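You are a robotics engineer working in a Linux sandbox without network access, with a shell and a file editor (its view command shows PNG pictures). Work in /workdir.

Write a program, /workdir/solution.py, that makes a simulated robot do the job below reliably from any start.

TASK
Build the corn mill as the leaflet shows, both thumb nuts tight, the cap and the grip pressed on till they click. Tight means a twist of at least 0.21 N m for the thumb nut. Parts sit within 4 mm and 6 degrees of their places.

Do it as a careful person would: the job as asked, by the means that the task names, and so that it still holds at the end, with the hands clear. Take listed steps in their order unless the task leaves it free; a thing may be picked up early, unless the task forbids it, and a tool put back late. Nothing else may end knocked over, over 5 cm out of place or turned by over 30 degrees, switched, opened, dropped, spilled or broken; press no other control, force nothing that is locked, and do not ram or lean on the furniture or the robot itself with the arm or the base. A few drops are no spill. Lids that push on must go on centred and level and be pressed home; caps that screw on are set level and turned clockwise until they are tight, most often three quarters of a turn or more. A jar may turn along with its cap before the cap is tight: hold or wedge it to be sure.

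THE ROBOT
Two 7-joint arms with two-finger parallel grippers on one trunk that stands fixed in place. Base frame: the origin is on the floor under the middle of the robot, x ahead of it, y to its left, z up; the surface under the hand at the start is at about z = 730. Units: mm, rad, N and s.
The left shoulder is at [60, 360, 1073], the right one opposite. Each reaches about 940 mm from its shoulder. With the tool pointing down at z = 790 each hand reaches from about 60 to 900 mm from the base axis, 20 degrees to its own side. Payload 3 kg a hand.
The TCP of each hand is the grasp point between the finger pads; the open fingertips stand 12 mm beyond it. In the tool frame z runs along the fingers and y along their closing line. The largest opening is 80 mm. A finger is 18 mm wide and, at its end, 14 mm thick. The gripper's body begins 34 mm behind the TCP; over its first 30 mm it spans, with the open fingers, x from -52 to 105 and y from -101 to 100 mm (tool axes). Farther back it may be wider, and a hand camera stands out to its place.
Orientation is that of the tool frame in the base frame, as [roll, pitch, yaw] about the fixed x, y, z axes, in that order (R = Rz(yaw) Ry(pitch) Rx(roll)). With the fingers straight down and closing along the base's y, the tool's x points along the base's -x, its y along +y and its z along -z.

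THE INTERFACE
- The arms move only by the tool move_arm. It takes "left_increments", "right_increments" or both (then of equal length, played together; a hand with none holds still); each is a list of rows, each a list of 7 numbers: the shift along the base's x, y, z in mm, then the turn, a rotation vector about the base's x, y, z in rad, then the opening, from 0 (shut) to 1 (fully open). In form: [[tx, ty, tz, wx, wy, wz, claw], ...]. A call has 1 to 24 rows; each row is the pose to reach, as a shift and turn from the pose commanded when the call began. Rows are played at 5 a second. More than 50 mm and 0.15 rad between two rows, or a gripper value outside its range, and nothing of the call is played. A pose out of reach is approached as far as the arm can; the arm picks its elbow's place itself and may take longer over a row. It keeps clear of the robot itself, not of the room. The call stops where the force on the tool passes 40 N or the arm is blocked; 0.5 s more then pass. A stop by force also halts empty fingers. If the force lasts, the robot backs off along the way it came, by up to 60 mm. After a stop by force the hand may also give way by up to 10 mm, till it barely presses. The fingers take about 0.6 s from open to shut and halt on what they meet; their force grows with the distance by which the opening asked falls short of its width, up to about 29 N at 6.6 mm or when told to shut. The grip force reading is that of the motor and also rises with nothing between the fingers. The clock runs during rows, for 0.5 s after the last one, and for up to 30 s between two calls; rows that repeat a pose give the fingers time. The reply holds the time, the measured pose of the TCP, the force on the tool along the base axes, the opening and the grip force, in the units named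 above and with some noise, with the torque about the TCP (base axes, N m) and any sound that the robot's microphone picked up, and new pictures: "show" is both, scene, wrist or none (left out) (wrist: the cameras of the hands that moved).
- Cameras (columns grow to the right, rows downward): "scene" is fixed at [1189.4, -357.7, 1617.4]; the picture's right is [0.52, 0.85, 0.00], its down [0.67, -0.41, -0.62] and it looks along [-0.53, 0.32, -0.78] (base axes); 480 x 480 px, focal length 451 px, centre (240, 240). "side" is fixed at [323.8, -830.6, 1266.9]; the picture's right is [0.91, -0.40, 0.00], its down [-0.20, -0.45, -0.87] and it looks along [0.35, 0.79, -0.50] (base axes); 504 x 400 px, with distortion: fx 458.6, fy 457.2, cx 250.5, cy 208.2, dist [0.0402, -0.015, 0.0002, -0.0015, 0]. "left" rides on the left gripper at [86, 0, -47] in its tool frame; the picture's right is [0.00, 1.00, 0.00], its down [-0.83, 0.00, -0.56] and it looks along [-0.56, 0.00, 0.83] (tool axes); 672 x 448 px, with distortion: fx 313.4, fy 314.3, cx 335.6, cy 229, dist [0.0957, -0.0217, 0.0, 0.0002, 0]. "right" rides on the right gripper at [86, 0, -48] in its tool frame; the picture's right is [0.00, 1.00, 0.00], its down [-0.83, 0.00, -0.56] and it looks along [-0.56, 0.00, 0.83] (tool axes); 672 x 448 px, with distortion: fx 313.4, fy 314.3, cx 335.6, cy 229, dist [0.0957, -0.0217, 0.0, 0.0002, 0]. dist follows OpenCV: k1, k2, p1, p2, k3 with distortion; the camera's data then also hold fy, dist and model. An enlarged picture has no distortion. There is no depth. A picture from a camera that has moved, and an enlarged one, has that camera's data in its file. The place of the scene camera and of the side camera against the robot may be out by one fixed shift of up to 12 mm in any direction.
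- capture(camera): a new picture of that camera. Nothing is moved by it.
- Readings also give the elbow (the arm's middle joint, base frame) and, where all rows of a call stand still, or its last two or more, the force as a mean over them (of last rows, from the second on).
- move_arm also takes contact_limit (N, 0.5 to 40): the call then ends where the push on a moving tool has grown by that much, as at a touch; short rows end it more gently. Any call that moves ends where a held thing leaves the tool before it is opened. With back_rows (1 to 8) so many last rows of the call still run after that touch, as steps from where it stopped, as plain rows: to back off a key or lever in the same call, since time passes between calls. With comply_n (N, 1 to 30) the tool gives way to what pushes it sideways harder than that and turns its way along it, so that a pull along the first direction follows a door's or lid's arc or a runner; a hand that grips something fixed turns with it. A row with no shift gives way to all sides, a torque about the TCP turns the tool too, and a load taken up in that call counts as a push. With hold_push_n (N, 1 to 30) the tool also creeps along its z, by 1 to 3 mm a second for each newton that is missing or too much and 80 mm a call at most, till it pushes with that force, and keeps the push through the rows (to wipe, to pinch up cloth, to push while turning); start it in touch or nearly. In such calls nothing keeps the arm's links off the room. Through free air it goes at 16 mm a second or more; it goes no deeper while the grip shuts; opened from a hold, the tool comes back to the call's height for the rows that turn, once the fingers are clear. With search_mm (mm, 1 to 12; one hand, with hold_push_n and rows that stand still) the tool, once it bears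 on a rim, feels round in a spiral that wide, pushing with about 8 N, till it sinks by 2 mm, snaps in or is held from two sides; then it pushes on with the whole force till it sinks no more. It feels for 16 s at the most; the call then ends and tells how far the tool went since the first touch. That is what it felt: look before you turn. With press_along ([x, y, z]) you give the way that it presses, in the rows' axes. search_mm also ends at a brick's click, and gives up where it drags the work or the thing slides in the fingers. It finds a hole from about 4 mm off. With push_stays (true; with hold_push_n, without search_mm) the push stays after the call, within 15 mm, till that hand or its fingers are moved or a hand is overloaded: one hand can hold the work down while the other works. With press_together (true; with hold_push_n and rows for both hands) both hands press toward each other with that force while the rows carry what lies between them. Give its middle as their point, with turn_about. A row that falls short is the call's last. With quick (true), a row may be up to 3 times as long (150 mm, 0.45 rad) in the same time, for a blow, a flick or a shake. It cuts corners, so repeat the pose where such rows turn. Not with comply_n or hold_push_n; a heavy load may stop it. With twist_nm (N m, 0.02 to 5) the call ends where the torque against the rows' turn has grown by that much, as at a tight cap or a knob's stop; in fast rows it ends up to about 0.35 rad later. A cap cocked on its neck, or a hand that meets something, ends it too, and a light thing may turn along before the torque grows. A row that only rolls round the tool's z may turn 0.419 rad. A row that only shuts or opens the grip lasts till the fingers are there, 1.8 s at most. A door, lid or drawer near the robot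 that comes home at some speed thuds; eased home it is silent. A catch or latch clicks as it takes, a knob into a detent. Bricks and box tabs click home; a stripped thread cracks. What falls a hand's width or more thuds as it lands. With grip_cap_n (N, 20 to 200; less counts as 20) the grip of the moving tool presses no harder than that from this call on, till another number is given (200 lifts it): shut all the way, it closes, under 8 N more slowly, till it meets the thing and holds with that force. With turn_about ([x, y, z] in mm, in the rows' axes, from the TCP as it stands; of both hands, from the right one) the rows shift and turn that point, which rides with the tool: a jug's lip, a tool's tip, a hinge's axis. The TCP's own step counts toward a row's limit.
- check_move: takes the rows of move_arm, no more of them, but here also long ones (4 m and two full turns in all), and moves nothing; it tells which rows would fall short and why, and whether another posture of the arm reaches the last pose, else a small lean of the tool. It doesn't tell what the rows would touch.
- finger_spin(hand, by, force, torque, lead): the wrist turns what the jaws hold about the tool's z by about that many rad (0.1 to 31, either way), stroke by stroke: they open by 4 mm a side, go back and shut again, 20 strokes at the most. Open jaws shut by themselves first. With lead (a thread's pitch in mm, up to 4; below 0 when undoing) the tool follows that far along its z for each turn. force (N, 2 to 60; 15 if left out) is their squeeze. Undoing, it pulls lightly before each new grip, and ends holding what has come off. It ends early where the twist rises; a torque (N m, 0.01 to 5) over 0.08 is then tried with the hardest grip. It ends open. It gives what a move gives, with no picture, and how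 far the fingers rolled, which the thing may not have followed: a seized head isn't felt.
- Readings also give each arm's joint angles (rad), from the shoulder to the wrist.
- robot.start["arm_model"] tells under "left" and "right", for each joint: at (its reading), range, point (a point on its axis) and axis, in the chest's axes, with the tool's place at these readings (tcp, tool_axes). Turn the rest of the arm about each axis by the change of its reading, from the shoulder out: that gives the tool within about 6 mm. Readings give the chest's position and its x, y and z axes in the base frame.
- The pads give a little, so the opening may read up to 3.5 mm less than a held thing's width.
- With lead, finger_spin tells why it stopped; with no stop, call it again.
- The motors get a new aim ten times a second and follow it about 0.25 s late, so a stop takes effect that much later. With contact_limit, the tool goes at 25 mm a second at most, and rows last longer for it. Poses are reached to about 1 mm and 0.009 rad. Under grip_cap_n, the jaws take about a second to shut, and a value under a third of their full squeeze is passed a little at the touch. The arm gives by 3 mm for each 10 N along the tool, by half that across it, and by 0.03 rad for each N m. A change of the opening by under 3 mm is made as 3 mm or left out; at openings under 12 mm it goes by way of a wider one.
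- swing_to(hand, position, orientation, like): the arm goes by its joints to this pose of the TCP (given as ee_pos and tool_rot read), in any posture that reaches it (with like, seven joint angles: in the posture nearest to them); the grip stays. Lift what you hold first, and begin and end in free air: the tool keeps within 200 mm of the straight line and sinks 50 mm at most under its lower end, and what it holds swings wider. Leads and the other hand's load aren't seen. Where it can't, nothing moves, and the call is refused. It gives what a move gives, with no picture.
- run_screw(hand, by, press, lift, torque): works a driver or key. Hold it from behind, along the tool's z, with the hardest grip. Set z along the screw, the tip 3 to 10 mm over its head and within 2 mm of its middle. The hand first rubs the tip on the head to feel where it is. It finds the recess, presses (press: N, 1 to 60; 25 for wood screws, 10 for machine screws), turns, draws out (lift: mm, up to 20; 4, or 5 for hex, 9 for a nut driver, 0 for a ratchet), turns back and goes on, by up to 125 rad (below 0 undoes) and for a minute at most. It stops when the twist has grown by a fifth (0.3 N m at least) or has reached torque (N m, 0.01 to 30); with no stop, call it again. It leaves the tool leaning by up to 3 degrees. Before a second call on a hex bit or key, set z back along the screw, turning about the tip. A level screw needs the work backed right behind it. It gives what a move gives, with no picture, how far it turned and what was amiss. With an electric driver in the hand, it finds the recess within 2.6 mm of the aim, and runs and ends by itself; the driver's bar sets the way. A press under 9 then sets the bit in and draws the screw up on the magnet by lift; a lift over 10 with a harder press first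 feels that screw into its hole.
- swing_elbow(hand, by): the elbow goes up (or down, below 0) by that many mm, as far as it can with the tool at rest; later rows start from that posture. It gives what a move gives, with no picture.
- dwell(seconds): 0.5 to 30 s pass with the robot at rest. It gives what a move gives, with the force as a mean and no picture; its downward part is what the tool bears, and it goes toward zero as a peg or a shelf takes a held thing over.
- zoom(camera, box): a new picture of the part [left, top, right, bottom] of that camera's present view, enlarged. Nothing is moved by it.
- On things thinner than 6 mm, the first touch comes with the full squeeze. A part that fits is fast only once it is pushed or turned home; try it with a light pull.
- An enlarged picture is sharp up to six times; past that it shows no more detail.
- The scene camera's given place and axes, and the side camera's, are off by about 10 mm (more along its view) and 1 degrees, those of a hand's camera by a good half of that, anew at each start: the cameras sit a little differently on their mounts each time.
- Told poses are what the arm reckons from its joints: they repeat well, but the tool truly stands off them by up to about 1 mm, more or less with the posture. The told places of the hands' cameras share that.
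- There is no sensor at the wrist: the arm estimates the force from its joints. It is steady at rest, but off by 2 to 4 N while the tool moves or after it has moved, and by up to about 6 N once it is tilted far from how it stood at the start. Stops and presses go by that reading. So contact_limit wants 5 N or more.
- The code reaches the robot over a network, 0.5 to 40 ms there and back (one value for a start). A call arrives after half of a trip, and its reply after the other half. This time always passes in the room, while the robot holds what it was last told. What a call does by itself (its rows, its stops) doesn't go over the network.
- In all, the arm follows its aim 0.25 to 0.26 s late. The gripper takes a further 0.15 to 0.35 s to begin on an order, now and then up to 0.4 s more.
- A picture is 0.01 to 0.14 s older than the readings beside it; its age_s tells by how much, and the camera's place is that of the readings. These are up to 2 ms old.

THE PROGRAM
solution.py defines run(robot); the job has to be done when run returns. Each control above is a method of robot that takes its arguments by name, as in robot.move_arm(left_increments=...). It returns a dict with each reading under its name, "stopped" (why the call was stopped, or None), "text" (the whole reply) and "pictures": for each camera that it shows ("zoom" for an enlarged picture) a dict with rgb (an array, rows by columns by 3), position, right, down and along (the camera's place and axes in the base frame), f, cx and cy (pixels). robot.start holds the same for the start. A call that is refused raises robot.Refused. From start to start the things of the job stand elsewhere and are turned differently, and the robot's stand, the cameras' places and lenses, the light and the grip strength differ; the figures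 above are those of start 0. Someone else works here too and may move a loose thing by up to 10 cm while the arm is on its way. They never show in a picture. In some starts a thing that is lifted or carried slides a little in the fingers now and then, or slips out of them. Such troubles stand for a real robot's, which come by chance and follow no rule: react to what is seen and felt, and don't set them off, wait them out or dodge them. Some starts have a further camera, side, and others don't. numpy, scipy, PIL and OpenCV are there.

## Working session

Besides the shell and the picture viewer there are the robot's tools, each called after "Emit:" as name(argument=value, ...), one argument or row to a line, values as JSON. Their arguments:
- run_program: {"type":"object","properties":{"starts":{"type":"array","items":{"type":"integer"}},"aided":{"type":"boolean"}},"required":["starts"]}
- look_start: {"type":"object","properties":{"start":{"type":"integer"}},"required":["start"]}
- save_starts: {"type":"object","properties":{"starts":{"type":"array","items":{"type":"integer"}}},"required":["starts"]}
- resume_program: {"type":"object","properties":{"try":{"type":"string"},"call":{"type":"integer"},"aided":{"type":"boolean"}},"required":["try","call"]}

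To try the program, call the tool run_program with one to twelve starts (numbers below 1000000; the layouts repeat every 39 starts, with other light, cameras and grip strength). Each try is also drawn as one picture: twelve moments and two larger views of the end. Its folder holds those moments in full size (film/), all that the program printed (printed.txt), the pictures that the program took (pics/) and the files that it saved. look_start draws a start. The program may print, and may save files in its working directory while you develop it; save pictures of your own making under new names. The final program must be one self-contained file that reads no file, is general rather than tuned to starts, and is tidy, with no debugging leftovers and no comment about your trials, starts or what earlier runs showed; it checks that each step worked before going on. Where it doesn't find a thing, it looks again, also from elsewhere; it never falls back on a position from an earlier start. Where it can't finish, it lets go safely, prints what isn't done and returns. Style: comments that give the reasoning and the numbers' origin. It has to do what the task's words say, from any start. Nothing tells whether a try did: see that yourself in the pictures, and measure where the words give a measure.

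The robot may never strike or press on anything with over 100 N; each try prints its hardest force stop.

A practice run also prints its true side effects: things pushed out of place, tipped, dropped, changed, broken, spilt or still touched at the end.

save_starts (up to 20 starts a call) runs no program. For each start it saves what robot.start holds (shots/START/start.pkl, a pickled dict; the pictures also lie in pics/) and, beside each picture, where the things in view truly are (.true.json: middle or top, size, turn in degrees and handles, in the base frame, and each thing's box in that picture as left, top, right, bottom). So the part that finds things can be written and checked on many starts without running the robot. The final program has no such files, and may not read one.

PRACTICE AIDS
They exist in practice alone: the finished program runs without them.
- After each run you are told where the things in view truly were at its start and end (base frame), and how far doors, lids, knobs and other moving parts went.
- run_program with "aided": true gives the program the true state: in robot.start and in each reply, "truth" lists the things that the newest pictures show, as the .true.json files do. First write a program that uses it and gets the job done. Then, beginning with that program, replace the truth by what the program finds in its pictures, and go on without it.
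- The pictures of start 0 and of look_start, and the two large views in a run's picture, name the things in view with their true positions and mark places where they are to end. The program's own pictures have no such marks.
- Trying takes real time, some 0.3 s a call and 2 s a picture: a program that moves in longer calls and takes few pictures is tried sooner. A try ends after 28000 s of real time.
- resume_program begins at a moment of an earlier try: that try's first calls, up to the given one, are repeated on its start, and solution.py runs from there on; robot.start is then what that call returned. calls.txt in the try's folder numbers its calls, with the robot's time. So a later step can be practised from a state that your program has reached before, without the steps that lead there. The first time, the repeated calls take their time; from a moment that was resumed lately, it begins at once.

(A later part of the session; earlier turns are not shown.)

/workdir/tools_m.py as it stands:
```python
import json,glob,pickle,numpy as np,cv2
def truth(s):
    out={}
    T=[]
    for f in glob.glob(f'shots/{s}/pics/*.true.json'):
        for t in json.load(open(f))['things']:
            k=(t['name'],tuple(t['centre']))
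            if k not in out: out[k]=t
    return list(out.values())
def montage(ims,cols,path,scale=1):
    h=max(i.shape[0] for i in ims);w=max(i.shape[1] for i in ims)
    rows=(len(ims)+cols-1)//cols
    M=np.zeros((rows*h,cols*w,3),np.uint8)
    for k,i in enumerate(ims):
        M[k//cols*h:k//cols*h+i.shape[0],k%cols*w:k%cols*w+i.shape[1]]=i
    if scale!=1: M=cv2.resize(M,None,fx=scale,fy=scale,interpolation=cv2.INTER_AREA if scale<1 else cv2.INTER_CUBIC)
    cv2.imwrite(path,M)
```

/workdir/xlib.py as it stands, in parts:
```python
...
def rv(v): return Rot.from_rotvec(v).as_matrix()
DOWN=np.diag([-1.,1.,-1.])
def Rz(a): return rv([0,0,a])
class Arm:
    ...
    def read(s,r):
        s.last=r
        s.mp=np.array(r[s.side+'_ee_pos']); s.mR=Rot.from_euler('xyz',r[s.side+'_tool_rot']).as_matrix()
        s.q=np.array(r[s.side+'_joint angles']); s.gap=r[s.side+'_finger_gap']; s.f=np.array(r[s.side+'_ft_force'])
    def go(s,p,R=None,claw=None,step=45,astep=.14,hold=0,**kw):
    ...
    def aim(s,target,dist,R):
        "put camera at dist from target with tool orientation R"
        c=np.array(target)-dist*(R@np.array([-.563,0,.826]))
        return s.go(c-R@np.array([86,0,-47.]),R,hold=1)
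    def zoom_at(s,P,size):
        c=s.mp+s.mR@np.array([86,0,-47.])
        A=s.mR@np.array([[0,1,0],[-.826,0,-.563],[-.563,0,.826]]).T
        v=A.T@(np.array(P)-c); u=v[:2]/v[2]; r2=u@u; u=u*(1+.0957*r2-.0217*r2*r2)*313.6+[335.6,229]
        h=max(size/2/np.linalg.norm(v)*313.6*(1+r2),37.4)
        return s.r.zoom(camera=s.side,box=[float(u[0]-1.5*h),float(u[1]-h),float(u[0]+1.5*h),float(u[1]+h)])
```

Emit:
run_program(
  starts=[0],
  aided=true,
)

```text
start 0: the program crashed; ended at 6 s after 3 calls; force stops 0; side effects: none; picture: runs/005_start0/film.png
truly, at the start (base frame, mm): mill base middle [645.0, -33.0, 823.0], turned -91.0 degrees; masa pan middle [567.0, 204.0, 759.0], turned -102.0 degrees; bed stone middle [768.0, 186.0, 763.0], turned -91.0 degrees; runner stone middle [791.0, 342.0, 763.0], turned -35.0 degrees; corn hopper middle [534.0, -269.0, 767.0], turned 23.0 degrees; feed shaft middle [639.0, 352.0, 812.0], turned -91.0 degrees; mill bridge middle [780.0, -34.0, 755.0], turned -91.0 degrees; red nylon bush middle [526.0, 384.0, 751.0], turned -42.0 degrees; mill crank middle [633.0, -465.0, 762.0], turned 112.0 degrees; thumb nut middle [672.0, -206.0, 750.0], turned -45.0 degrees; thumb nut middle [507.0, -111.0, 750.0], turned -36.0 degrees; black shaft cap middle [797.0, -204.0, 751.0], turned -105.0 degrees; wooden grip middle [660.0, -264.0, 763.0], turned -100.0 degrees; cream prep board middle [665.0, -33.0, 749.0], turned -91.0 degrees
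truly, at the end (base frame, mm): mill base middle [645.0, -33.0, 823.0], turned -91.0 degrees; masa pan middle [567.0, 204.0, 759.0], turned -102.0 degrees; bed stone middle [768.0, 186.0, 763.0], turned -91.0 degrees; runner stone middle [791.0, 342.0, 763.0], turned -35.0 degrees; corn hopper middle [534.0, -269.0, 767.0], turned 23.0 degrees; feed shaft middle [639.0, 352.0, 812.0], turned -91.0 degrees; mill bridge middle [780.0, -34.0, 755.0], turned -91.0 degrees; red nylon bush middle [526.0, 384.0, 751.0], turned -42.0 degrees; mill crank middle [633.0, -465.0, 762.0], turned 112.0 degrees; thumb nut middle [672.0, -206.0, 750.0], turned -45.0 degrees; thumb nut middle [507.0, -111.0, 750.0], turned -36.0 degrees; black shaft cap middle [797.0, -204.0, 751.0], turned -105.0 degrees; wooden grip middle [660.0, -264.0, 763.0], turned -100.0 degrees; cream prep board middle [665.0, -33.0, 749.0], turned -91.0 degrees
STOP stopped in row 5 (left hand): the arm was blocked (forearm on something outside); the commanded pose is now the measured one
time: 5.9
left_ee_pos: [400.1, 299.9, 849.9]
left_tool_rot: [3.131, 0.333, 3.14]
left_ft_force: [1.2, -0.3, 0.2]
left_torque: [0.02, 0.29, -0.24]
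left_finger_gap: 80.1
left_gripper_force: 0.0
left_joint angles: [0.567, 0.019, -0.646, 2.784, -1.901, -0.03, 1.829]
left_elbow: [148.1, 363.0, 1387.9]
right_ee_pos: [653.4, -242.6, 1032.7]
right_tool_rot: [-3.14, 0.0, 3.14]
right_ft_force: [-0.6, -1.2, 0.4]
right_torque: [0.01, -0.05, -0.08]
right_finger_gap: 80.1
right_gripper_force: 0.0
right_joint angles: [0.113, 0.206, 0.087, 1.904, -0.021, 1.033, 0.211]
right_elbow: [203.2, -335.8, 1365.9]
left joints allow a turn about the tool's z of: [6.283, -0.349]
chest position: [-0.0, -0.1, 1073.0]
chest axes: [[1.0, 0.0, 0.0001], [0.0, 1.0, 0.0], [-0.0001, 0.0, 1.0]]
stops so far: 1
Traceback (most recent call last):
  File "solution.py", line 46, in run
    L.zoom_at(P,sz)
    ~~~~~~~~~^^^^^^
  File "solution.py", line 37, in zoom_at
    return s.r.zoom(camera=s.side,box=[float(u[0]-1.5*h),float(u[1]-h),float(u[0]+1.5*h),float(u[1]+h)])
           ~~~~~~~~^^^^^^^^^^^^^^^^^^^^^^^^^^^^^^^^^^^^^^^^^^^^^^^^^^^^^^^^^^^^^^^^^^^^^^^^^^^^^^^^^^^^^
Refused: 496.30875474242634 is not a number from 0 to 448
```

```bash
cd /workdir; python3 - <<'E'
s=open('xlib.py').read()
s=s.replace("        return s.r.zoom(","        h=min(h,223); u=np.clip(u,[1.5*h+.1,h+.1],[671.9-1.5*h,447.9-h])\n        return s.r.zoom(")
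open('xlib.py','w').write(s)
E
cat xlib.py > solution.py; cat >> solution.py <<'E'
def run(robot):
    L=Arm(robot,'left'); R=Arm(robot,'right')
    Rp=rv([0,-.35,0])@DOWN
    L.go([470,300,1000],Rp); r=L.go([470,300,860],hold=1,show='wrist')
    for P,sz in [((639,352,812),170),((639,352,780),70),((639,352,850),70),((526,384,751),40),((567,204,759),130),((768,186,763),90),((791,342,763),90)]:
        L.zoom_at(P,sz)
    L.go([470,300,1000]); 
    R.go([460,-150,1000],Rp); r=R.go([450,-150,850],hold=1,show='wrist')
    for P,sz in [((645,-33,823),220),((645,-33,775),60),((645,-143,885),60),((507,-111,750),30),((534,-269,767),100),((672,-206,750),30),((797,-204,751),30)]:
        R.zoom_at(P,sz)
E
```

```text
(no output)
```

Emit:
run_program(
  starts=[0],
)

```text
start 0: the program ran to its end; ended at 10 s after 19 calls; force stops 0; side effects: none; picture: runs/006_start0/film.png
truly, at the start (base frame, mm): mill base middle [645.0, -33.0, 823.0], turned -91.0 degrees; masa pan middle [567.0, 204.0, 759.0], turned -102.0 degrees; bed stone middle [768.0, 186.0, 763.0], turned -91.0 degrees; runner stone middle [791.0, 342.0, 763.0], turned -35.0 degrees; corn hopper middle [534.0, -269.0, 767.0], turned 23.0 degrees; feed shaft middle [639.0, 352.0, 812.0], turned -91.0 degrees; mill bridge middle [780.0, -34.0, 755.0], turned -91.0 degrees; red nylon bush middle [526.0, 384.0, 751.0], turned -42.0 degrees; mill crank middle [633.0, -465.0, 762.0], turned 112.0 degrees; thumb nut middle [672.0, -206.0, 750.0], turned -45.0 degrees; thumb nut middle [507.0, -111.0, 750.0], turned -36.0 degrees; black shaft cap middle [797.0, -204.0, 751.0], turned -105.0 degrees; wooden grip middle [660.0, -264.0, 763.0], turned -100.0 degrees; cream prep board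 middle [665.0, -33.0, 749.0], turned -91.0 degrees
truly, at the end (base frame, mm): mill base middle [645.0, -33.0, 823.0], turned -91.0 degrees; masa pan middle [567.0, 204.0, 759.0], turned -102.0 degrees; bed stone middle [768.0, 186.0, 763.0], turned -91.0 degrees; runner stone middle [791.0, 342.0, 763.0], turned -35.0 degrees; corn hopper middle [534.0, -269.0, 767.0], turned 23.0 degrees; feed shaft middle [639.0, 352.0, 812.0], turned -91.0 degrees; mill bridge middle [780.0, -34.0, 755.0], turned -91.0 degrees; red nylon bush middle [526.0, 384.0, 751.0], turned -42.0 degrees; mill crank middle [633.0, -465.0, 762.0], turned 112.0 degrees; thumb nut middle [672.0, -206.0, 750.0], turned -45.0 degrees; thumb nut middle [507.0, -111.0, 750.0], turned -36.0 degrees; black shaft cap middle [797.0, -204.0, 751.0], turned -105.0 degrees; wooden grip middle [660.0, -264.0, 763.0], turned -100.0 degrees; cream prep board middle [665.0, -33.0, 749.0], turned -91.0 degrees
```

```bash
cd /workdir; cat > mont.py <<'E'
import sys
from tools_m import *
d=sorted(glob.glob('runs/*'))[-1] if sys.argv[1]=='last' else glob.glob('runs/'+sys.argv[1]+'*')[0]
fs=[f for f in sorted(glob.glob(d+'/pics/*.png')) if '/000_' not in f]
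a,b,cols=int(sys.argv[2]),int(sys.argv[3]),int(sys.argv[4]); sc=float(sys.argv[5]) if len(sys.argv)>5 else 1
flip=len(sys.argv)>6
ims=[]
for f in fs[a:b]:
    i=cv2.imread(f)
    if flip and 'scene' not in f and 'side' not in f: i=i[::-1,::-1].copy()
    cv2.putText(i,f.split('/')[-1][:-4],(5,20),0,.7,(0,255,255),2); ims.append(i)
print(d,len(fs)); montage(ims,cols,'m1.png',sc)
E
python3 mont.py last 0 16 4 0.75 f
```

```text
runs/006_start0 16
```

View /workdir/m1.png

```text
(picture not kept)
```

```bash
cd /workdir
python3 -c "
from tools_m import *
from scipy.spatial.transform import Rotation as Rot
np.set_printoptions(suppress=True,precision=3,linewidth=200)
ims=[]
for s in range(12):
    d=pickle.load(open(f'shots/{s}/start.pkl','rb'))
    o=[]
    for h in ('left','right'):
        R=Rot.from_euler('xyz',d[h+'_tool_rot']).as_matrix(); p=d['pictures'][h]
        o+=[R.T@(p['position']-d[h+'_ee_pos']),R.T@p['along'],p['f'],p['cx'],p['cy'],p['dist'][:2]]
        ims.append(p['rgb'][300:,:,::-1])
    print(s,*o)
montage(ims,3,'m1.png',.8)
"
```

```text
0 [ 85.3     0.379 -48.1  ] [-0.563 -0.002  0.826] 313.4 335.6 229.0 [ 0.096 -0.022] [ 85.101   0.49  -46.701] [-0.562 -0.001  0.827] 313.4 335.6 229.0 [ 0.096 -0.022]
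1 [ 85.899  -0.456 -48.3  ] [-0.562  0.002  0.827] 313.4 335.6 229.0 [ 0.096 -0.022] [ 86.699  -0.924 -46.301] [-0.563  0.002  0.827] 313.4 335.6 229.0 [ 0.096 -0.022]
2 [ 85.3    -0.122 -48.2  ] [-0.561  0.001  0.828] 313.4 335.6 229.0 [ 0.096 -0.022] [ 85.1     0.022 -46.9  ] [-0.561  0.002  0.828] 313.4 335.6 229.0 [ 0.096 -0.022]
3 [ 86.397  -0.02  -48.627] [-0.562 -0.001  0.827] 313.4 335.6 229.0 [ 0.096 -0.022] [ 86.009  -0.835 -46.573] [-0.562 -0.     0.827] 313.4 335.6 229.0 [ 0.096 -0.022]
4 [ 85.3    -0.121 -48.3  ] [-0.562 -0.002  0.827] 313.4 335.6 229.0 [ 0.096 -0.022] [ 85.201   0.537 -46.7  ] [-0.562  0.     0.827] 313.4 335.6 229.0 [ 0.096 -0.022]
5 [ 85.3    -0.121 -48.3  ] [-0.562 -0.001  0.827] 313.4 335.6 229.0 [ 0.096 -0.022] [ 85.2     0.377 -46.4  ] [-0.562 -0.     0.827] 313.4 335.6 229.0 [ 0.096 -0.022]
6 [ 86.052   0.392 -48.486] [-0.562  0.     0.827] 313.4 335.6 229.0 [ 0.096 -0.022] [ 86.5     0.043 -46.8  ] [-0.562  0.001  0.827] 313.4 335.6 229.0 [ 0.096 -0.022]
7 [ 86.1    -0.185 -48.8  ] [-0.562 -0.     0.827] 313.4 335.6 229.0 [ 0.096 -0.022] [ 86.     -1.007 -46.701] [-0.562 -0.001  0.827] 313.4 335.6 229.0 [ 0.096 -0.022]
8 [ 85.4     0.621 -48.1  ] [-0.564  0.001  0.826] 313.4 335.6 229.0 [ 0.096 -0.022] [ 86.1     0.593 -46.8  ] [-0.564 -0.001  0.826] 313.4 335.6 229.0 [ 0.096 -0.022]
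9 [ 85.4     0.379 -48.3  ] [-0.563 -0.001  0.826] 313.4 335.6 229.0 [ 0.096 -0.022] [ 85.3     0.322 -47.   ] [-0.562  0.001  0.827] 313.4 335.6 229.0 [ 0.096 -0.022]
10 [ 86.2    -0.108 -48.7  ] [-0.563  0.     0.826] 313.4 335.6 229.0 [ 0.096 -0.022] [ 86.194  -0.693 -46.827] [-0.565  0.     0.825] 313.4 335.6 229.0 [ 0.096 -0.022]
11 [ 85.6     0.136 -48.6  ] [-0.562 -0.001  0.828] 313.4 335.6 229.0 [ 0.096 -0.022] [ 85.1     0.431 -46.5  ] [-0.562 -0.001  0.827] 313.4 335.6 229.0 [ 0.096 -0.022]
```

View /workdir/m1.png

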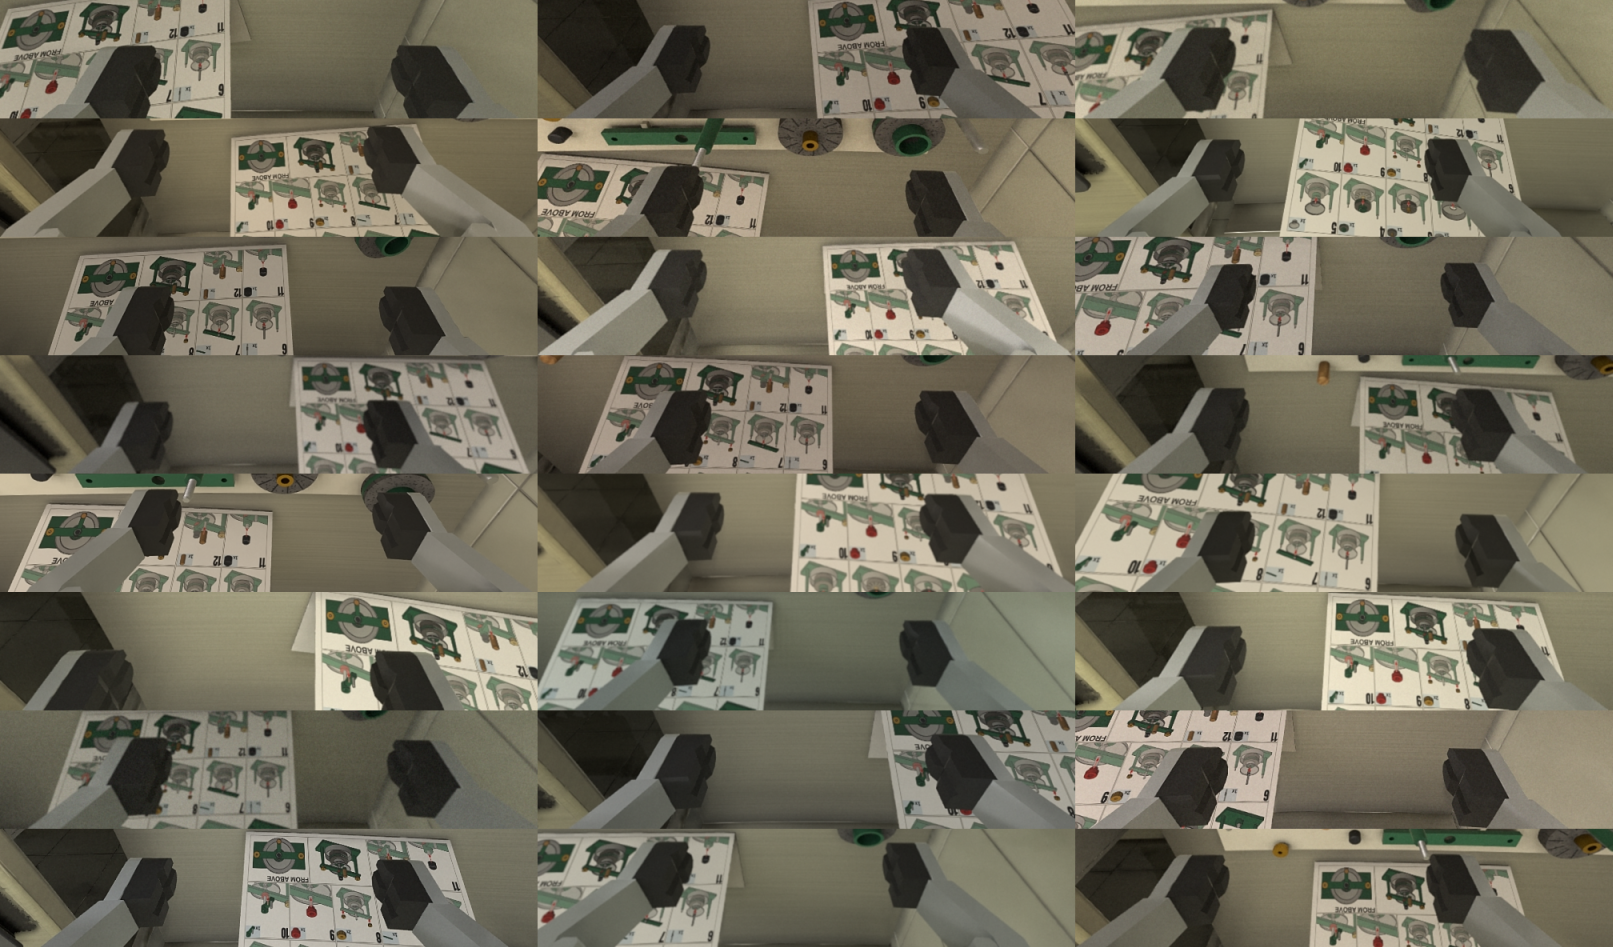

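```bash
cd /workdir; cat xlib.py > solution.py; cat >> solution.py <<'E'
LOG=[]
def rec(A,r,tag):
    for c,p in r['pictures'].items():
        if c in ('zoom',A.side):
            LOG.append(dict(tag=tag,side=A.side,kind=c,pic=p,tp=A.mp.copy(),tR=A.mR.copy(),q=A.q.copy(),gap=A.gap))
def run(robot):
    L=Arm(robot,'left'); R=Arm(robot,'right')
    def views(A,c,items,dist=270):
        for yaw,tilt in [(0,0),(.9,0),(-.9,0),(0,.55),(1.6,0.1),(-1.6,.1)]:
            A.aim(c,dist,Rz(yaw)@rv([0,tilt,0])@DOWN); rec(A,robot.capture(camera=A.side),'wide')
            for n,P,sz in items: rec(A,A.zoom_at(P,sz),n)
        A.go(A.p+[0,0,60],DOWN)
    R.go([500,-400,1050])
    views(L,(780,260,770),[('bed',(768,186,763),120),('runner',(791,342,763),120)],290)
    views(L,(570,300,770),[('pan',(567,204,759),180),('bush',(526,384,751),40),('shaft',(639,352,812),170)],340)
    L.go([420,100,1000],DOWN,hold=1)
    for g in (1,.5,.25,0):
        L.go(L.p,claw=g,hold=6); rec(L,robot.zoom(camera='left',box=[130,250,430,448] if g>.6 else [220,298,445,448]),'finger')
    L.go([500,400,1050],claw=1)
    views(R,(645,-33,800),[('boss',(645,-33,780),70),('stud',(643,-143,890),50),('stud2',(647,77,890),50),('bridge',(780,-34,755),200)],360)
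    views(R,(600,-330,760),[('hopper',(534,-269,767),140),('crank',(633,-465,762),100),('grip',(660,-264,763),55),('nut',(672,-206,750),40),('cap',(797,-204,751),40)],300)
    pickle.dump(LOG,open('log.pkl','wb'))
E
```

```text
(no output)
```

Emit:
run_program(
  starts=[0],
  aided=true,
)

```text
start 0: the program ran to its end; ended at 77 s after 147 calls; force stops 1, the hardest at 40 N; side effects: none; picture: runs/007_start0/film.png
truly, at the start (base frame, mm): mill base middle [645.0, -33.0, 823.0], turned -91.0 degrees; masa pan middle [567.0, 204.0, 759.0], turned -102.0 degrees; bed stone middle [768.0, 186.0, 763.0], turned -91.0 degrees; runner stone middle [791.0, 342.0, 763.0], turned -35.0 degrees; corn hopper middle [534.0, -269.0, 767.0], turned 23.0 degrees; feed shaft middle [639.0, 352.0, 812.0], turned -91.0 degrees; mill bridge middle [780.0, -34.0, 755.0], turned -91.0 degrees; red nylon bush middle [526.0, 384.0, 751.0], turned -42.0 degrees; mill crank middle [633.0, -465.0, 762.0], turned 112.0 degrees; thumb nut middle [672.0, -206.0, 750.0], turned -45.0 degrees; thumb nut middle [507.0, -111.0, 750.0], turned -36.0 degrees; black shaft cap middle [797.0, -204.0, 751.0], turned -105.0 degrees; wooden grip middle [660.0, -264.0, 763.0], turned -100.0 degrees; cream prep board middle [665.0, -33.0, 749.0], turned -91.0 degrees
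truly, at the end (base frame, mm): mill base middle [645.0, -33.0, 823.0], turned -91.0 degrees; masa pan middle [567.0, 204.0, 759.0], turned -102.0 degrees; bed stone middle [768.0, 186.0, 763.0], turned -91.0 degrees; runner stone middle [791.0, 342.0, 763.0], turned -35.0 degrees; corn hopper middle [534.0, -269.0, 767.0], turned 23.0 degrees; feed shaft middle [639.0, 352.0, 812.0], turned -91.0 degrees; mill bridge middle [780.0, -34.0, 755.0], turned -91.0 degrees; red nylon bush middle [526.0, 384.0, 751.0], turned -42.0 degrees; mill crank middle [633.0, -465.0, 762.0], turned 112.0 degrees; thumb nut middle [672.0, -206.0, 750.0], turned -45.0 degrees; thumb nut middle [507.0, -111.0, 750.0], turned -36.0 degrees; black shaft cap middle [797.0, -204.0, 751.0], turned -105.0 degrees; wooden grip middle [660.0, -264.0, 763.0], turned -100.0 degrees; cream prep board middle [665.0, -33.0, 749.0], turned -91.0 degrees; mill leaflet middle [995.0, -19.0, 863.0], turned -80.0 degrees
truly, parts that move: dial turns from 0 (shut) to 355 (open) degrees: 0 at the start, 0 to 0 on the way, 0 at the end
STOP stopped in row 6 (left hand): the force on the tool passed its limit at 40 N (the readings are from after the stop); the commanded pose is now the measured one
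```

```bash
cd /workdir; ls runs/007_start0; python3 -c "
import pickle,numpy as np
np.set_printoptions(suppress=True,precision=2,linewidth=200)
from scipy.spatial.transform import Rotation as Rot
L=pickle.load(open('runs/007_start0/log.pkl','rb'))
for l in L:
    if l['tag']=='wide':
        p=l['pic'];R=l['tR'];A=np.array([p['right'],p['down'],p['along']]).T
        print(l['side'],l['tp'],l['q'],R.T@(p['position']-l['tp']),Rot.from_matrix(R.T@A).as_euler('zxy',degrees=True))
"
```

```text
calls.txt
film
film.png
log.pkl
pics
printed.txt
solution.py
left [702.7 260.6 962.1] [ 0.09  0.42  0.07  1.78 -0.03  0.94  0.17] [ 85.5   -0.02 -48.33] [ 90.07   0.13 -34.34]
left [731.8 199.4 962.8] [ 0.28  0.54 -0.05  1.58  0.03  1.02  1.12] [ 85.32  -0.42 -48.42] [ 89.94   0.11 -34.16]
left [732.3 321.1 961.7] [-0.1   0.49  0.19  1.67 -0.11  0.99 -0.78] [ 85.46   0.16 -48.63] [ 90.07  -0.05 -34.26]
left [781.3 284.7 969.7] [ 0.09  1.15  0.09  0.47 -0.1   1.86 -0.26] [ 85.84  -0.09 -48.34] [ 90.08   0.   -34.23]
left [747.7 227.  964.6] [ 0.32  0.63 -0.14  1.42 -0.03  1.18  1.46] [ 85.47  -0.23 -48.22] [ 90.01   0.05 -34.15]
left [748.  273.8 964.6] [ 0.92  1.41 -1.64  1.32  1.4   1.81  2.07] [ 86.29  -0.03 -48.37] [ 90.09   0.07 -34.17]
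left [430.4 256.3 938.9] [ 1.9   1.48 -1.78  2.54  1.28  1.73  1.84] [ 86.04  -0.15 -48.47] [ 90.07   0.11 -34.16]
left [441.7 236.  939.5] [ 1.83  1.72 -1.82  2.49  1.44  1.98  2.08] [ 86.08  -0.24 -48.31] [ 90.14   0.03 -34.16]
left [441.1 400.9 940. ] [ 1.72  1.29 -1.75  2.63  1.17  1.33  0.05] [ 85.5   -0.39 -48.09] [ 89.99   0.03 -34.25]
left [539.1 319.2 959.7] [ 1.2   1.31 -1.58  1.78  0.85  2.04  1.14] [ 85.56   0.56 -48.49] [ 90.05   0.18 -34.2 ]
left [520.5 267.1 953.5] [ 1.34  1.72 -1.87  2.11  1.49  2.31  2.07] [ 85.86  -0.11 -48.23] [ 90.08   0.07 -34.21]
left [519.7 267.5 954. ] [ 1.34  1.71 -1.87  2.11  1.48  2.31  2.07] [ 86.25   0.29 -48.58] [ 90.1    0.05 -34.12]
right [ 528.2  -32.  1050.2] [ 0.27  0.1   0.35  2.01 -0.04  1.04  0.64] [ 85.2    0.19 -46.9 ] [ 90.02   0.06 -34.25]
right [ 573.  -124.6 1050.2] [ 0.14  0.07  0.29  2.04 -0.02  1.03 -0.45] [ 85.29  -0.4  -46.67] [ 89.99   0.07 -34.22]
right [ 572.8   59.2 1050.1] [ 0.48  0.38  0.24  1.62 -0.1   1.16  1.65] [ 86.04   0.57 -46.67] [ 90.09   0.02 -34.31]
right [ 658.8  -18.4 1069.4] [ 0.36  1.06  0.32  0.41 -0.01  2.08  0.73] [ 84.89   0.55 -46.89] [ 90.02   0.07 -34.2 ]
right [ 629.8 -109.7 1055.9] [-0.07  0.29  0.54  1.76 -0.16  1.17 -0.93] [ 85.17  -0.45 -46.79] [ 89.98   0.15 -34.12]
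right [ 629.8   72.6 1055.6] [ 0.    0.74  0.96  1.34 -0.63  1.33 -3.57] [ 86.34   0.58 -46.83] [ 90.02  -0.08 -34.26]
right [ 530.9 -217.   947.3] [-1.12  1.72  1.8   2.31 -1.57  1.82 -3.65] [ 86.2    0.8  -46.65] [ 90.06  -0.06 -34.28]
right [ 530.  -216.5  947.1] [-1.12  1.72  1.8   2.31 -1.57  1.82 -3.64] [ 86.13   0.47 -46.94] [ 90.07  -0.08 -34.26]
right [530.  -86.9 947. ] [-0.78  1.29  1.64  2.09 -1.29  1.54 -1.7 ] [ 86.25  -0.58 -46.73] [ 90.04   0.03 -34.1 ]
right [ 615.8 -151.4  961. ] [-0.56  1.42  1.63  1.42 -1.03  2.   -2.95] [ 86.49  -0.03 -47.23] [ 90.1    0.   -34.13]
right [ 599.6 -183.7  957.2] [-0.68  1.73  1.91  1.76 -1.52  2.19 -3.64] [ 85.99   0.5  -46.64] [ 90.04   0.01 -34.33]
right [ 599.4 -183.6  957.3] [-0.67  1.72  1.91  1.75 -1.52  2.19 -3.64] [ 86.03   0.53 -47.04] [ 90.06  -0.03 -34.2 ]
```

View /workdir/runs/007_start0/film.png

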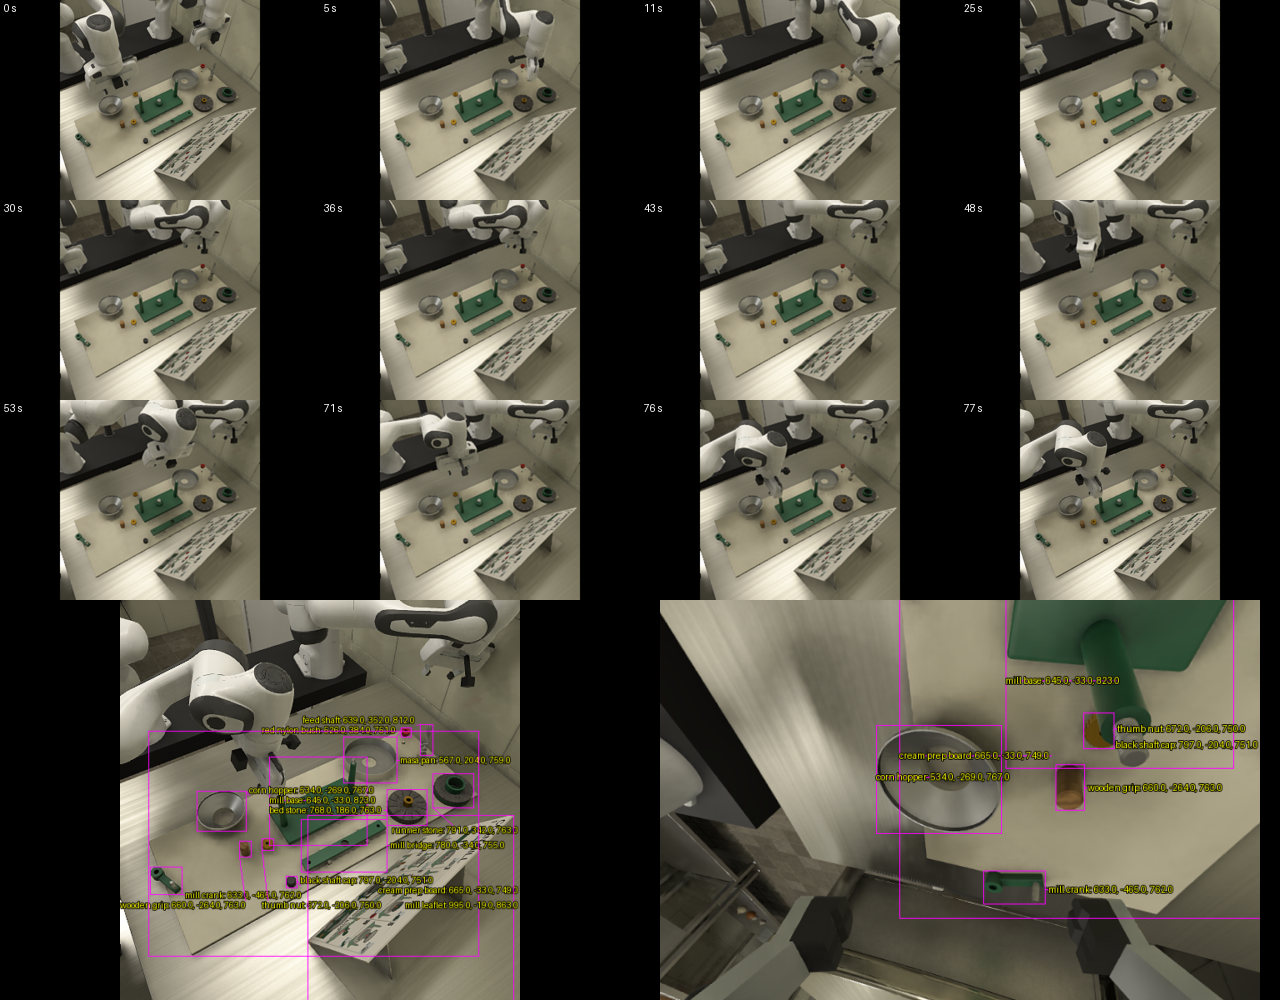

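```bash
cd /workdir; cat > ba.py <<'E'
import pickle,numpy as np,cv2,itertools,sys
from scipy.spatial.transform import Rotation as Rot
from scipy.optimize import least_squares
np.set_printoptions(suppress=True,precision=3,linewidth=200)
def rv(v): return Rot.from_rotvec(v).as_matrix()
def norm(p,uv):
    K=np.array([[p['f'],0,p['cx']-OFF],[0,p.get('fy',p['f']),p['cy']-OFF],[0,0,1]])
    return cv2.undistortPointsIter(uv.reshape(-1,1,2).astype(float),K,np.array(p.get('dist',[0,0,0,0,0.]),float),None,None,(3,30,1e-9)).reshape(-1,2)
def pose(p): return np.array(p['position']),np.array([p['right'],p['down'],p['along']]).T
def orth(A): u,_,v=np.linalg.svd(A); return u@v
A0=np.array([[0,1,0],[-.8268,0,-.5625],[-.5625,0,.8268]]).T
L=pickle.load(open(sys.argv[1],'rb'))
sift=cv2.SIFT_create(3000,contrastThreshold=.015,enable_precise_upscale=True)
OFF=.5
for l in L:
    g=cv2.cvtColor(l['pic']['rgb'],cv2.COLOR_RGB2GRAY); k,d=sift.detectAndCompute(g,None); l['uv']=np.array([x.pt for x in k]); l['d']=d
out={}
for side in ('left','right'):
    V=[l for l in L if l['side']==side and l['tag']!='finger' and l['d'] is not None and len(l['d'])>5]
    M=[]
    for i,j in itertools.combinations(range(len(V)),2):
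        a,b=V[i],V[j]
        if a['tag']!=b['tag'] or np.linalg.norm(a['tp']-b['tp'])<20: continue
        m=[x[0] for x in cv2.BFMatcher().knnMatch(a['d'],b['d'],k=2) if x[0].distance<.7*x[1].distance]
        for x in m:
            ua,ub=a['uv'][x.queryIdx],b['uv'][x.trainIdx]
            if np.linalg.norm(ua-ub)>8: M.append((i,j,*ua,*ub))
    M=np.array(M); I=M[:,0].astype(int);J=M[:,1].astype(int)
    for OFF in (0,.5):
      na=np.array([norm(V[i]['pic'],u)[0] for i,u in zip(I,M[:,2:4])]); nb=np.array([norm(V[i]['pic'],u)[0] for i,u in zip(J,M[:,4:6])])
      na=np.c_[na,np.ones(len(na))];nb=np.c_[nb,np.ones(len(na))]
      fa=np.array([V[i]['pic']['f'] for i in I]); fb=np.array([V[i]['pic']['f'] for i in J])
      for mode in ('cam','tool'):
        if mode=='cam': C=np.array([pose(l['pic'])[0] for l in V]); A=np.array([orth(pose(l['pic'])[1]) for l in V])
        else: C=np.array([l['tp']+l['tR']@[85.7,0,-47.5] for l in V]); A=np.array([l['tR']@A0 for l in V])
        def res(x):
            c=C+A@x[:3]; R=A@rv(x[3:6])
            da=np.einsum('nij,nj->ni',R[I],na); db=np.einsum('nij,nj->ni',R[J],nb)
            n=np.cross(da,db); n/=np.linalg.norm(n,axis=1)[:,None]
            return np.einsum('ni,ni->n',n,c[I]-c[J])
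        x=np.zeros(6)
        for sc in (5,2,1,.4): x=least_squares(res,x,loss='cauchy',f_scale=sc,x_scale=[1,1,1,.003,.003,.003]).x
        r=res(x); g=abs(r)<1.5
        print(side,OFF,mode,x[:3],np.degrees(x[3:]),g.sum(),len(g),'med mm',np.median(abs(r[g])),'zoom',np.median(abs(r[g&(fa>400)])))
        out[side,mode,OFF]=x
pickle.dump(out,open('cal.pkl','wb'))
E
python3 ba.py runs/007_start0/log.pkl
```

```text
left 0 cam [-3.14  -0.134  9.907] [0.059 0.222 0.084] 2265 4184 med mm 0.15988635414245067 zoom 0.12178234803931787
left 0 tool [-3.972 -1.714 11.389] [0.031 0.359 0.207] 2232 4184 med mm 0.22558124723342843 zoom 0.18632373285460346
left 0.5 cam [-3.019  0.018  9.773] [0.114 0.162 0.078] 2268 4184 med mm 0.15382498308570902 zoom 0.1255344654009818
left 0.5 tool [-3.789 -1.55  11.354] [0.09  0.285 0.225] 2227 4184 med mm 0.20872716977916939 zoom 0.17570326200515218
right 0 cam [1.954 1.727 9.182] [ 0.31  -0.395 -0.307] 1724 4623 med mm 0.48566497783099294 zoom 0.5265927834329265
right 0 tool [ 2.04  -0.383 11.925] [ 0.335 -0.442 -0.213] 1612 4623 med mm 0.4307794087697552 zoom 0.3612648701276532
right 0.5 cam [1.987 1.408 9.623] [ 0.34  -0.452 -0.272] 1741 4623 med mm 0.453071817205565 zoom 0.44988174508370804
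right 0.5 tool [ 2.079 -0.486 12.166] [ 0.37  -0.489 -0.207] 1632 4623 med mm 0.4515232076235629 zoom 0.358148874817641
```

```bash
cd /workdir; cat > t1.py <<'E'
from tools_m import *
L=pickle.load(open('runs/007_start0/log.pkl','rb'))
def sel(tag,idx): 
    V=[l for l in L if l['tag']==tag]; return [V[i]['pic']['rgb'][::-1,::-1,::-1] for i in idx]
g=lambda i:(255*(i/255.)**.6).astype(np.uint8)
ims=[g(i) for i in sel('finger',[0,1,2,3])]+sel('bed',[3])+sel('runner',[0,3])+sel('boss',[0,3])+sel('stud',[0,3])+sel('bridge',[3])+sel('crank',[0,2,3])+sel('grip',[2])
montage(ims,4,'m1.png',.75)
# pixel convention
sift=cv2.SIFT_create(3000,contrastThreshold=.015,enable_precise_upscale=True)
D=[]
for l in L:
    if l['tag']=='wide': w=l['pic']; kw,dw=sift.detectAndCompute(cv2.cvtColor(w['rgb'],7),None); continue
    if l['tag']=='finger': continue
    z=l['pic']; k,d=sift.detectAndCompute(cv2.cvtColor(z['rgb'],7),None)
    if d is None or len(d)<3: continue
    for m,n in cv2.BFMatcher().knnMatch(d,dw,k=2):
        if m.distance<.6*n.distance:
            u=(np.array(k[m.queryIdx].pt)-[z['cx'],z['cy']])/z['f']; r2=u@u; u=u*(1+.0957*r2-.0217*r2*r2)+[.0002*(r2+2*u[0]**2),.0004*u[0]*u[1]]
            e=u*[w['f'],w['fy']]+[w['cx'],w['cy']]-kw[m.trainIdx].pt
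            if abs(e).max()<3: D.append([*e,w['f']/z['f']])
D=np.array(D); print(len(D),np.median(D,0))
print([(l['tag'],l['pic']['f']) for l in L[:8]],[l['gap'] for l in L if l['tag']=='finger'])
E
python3 t1.py
```

```text
1697 [0.13689938 0.134956   0.71324533]
[('wide', 313.4), ('bed', 1048.9), ('runner', 1093.8), ('wide', 313.4), ('bed', 949.4), ('runner', 1241.2), ('wide', 313.4), ('bed', 1194.7)] [80.1, 40.0, 20.1, 0.0]
```

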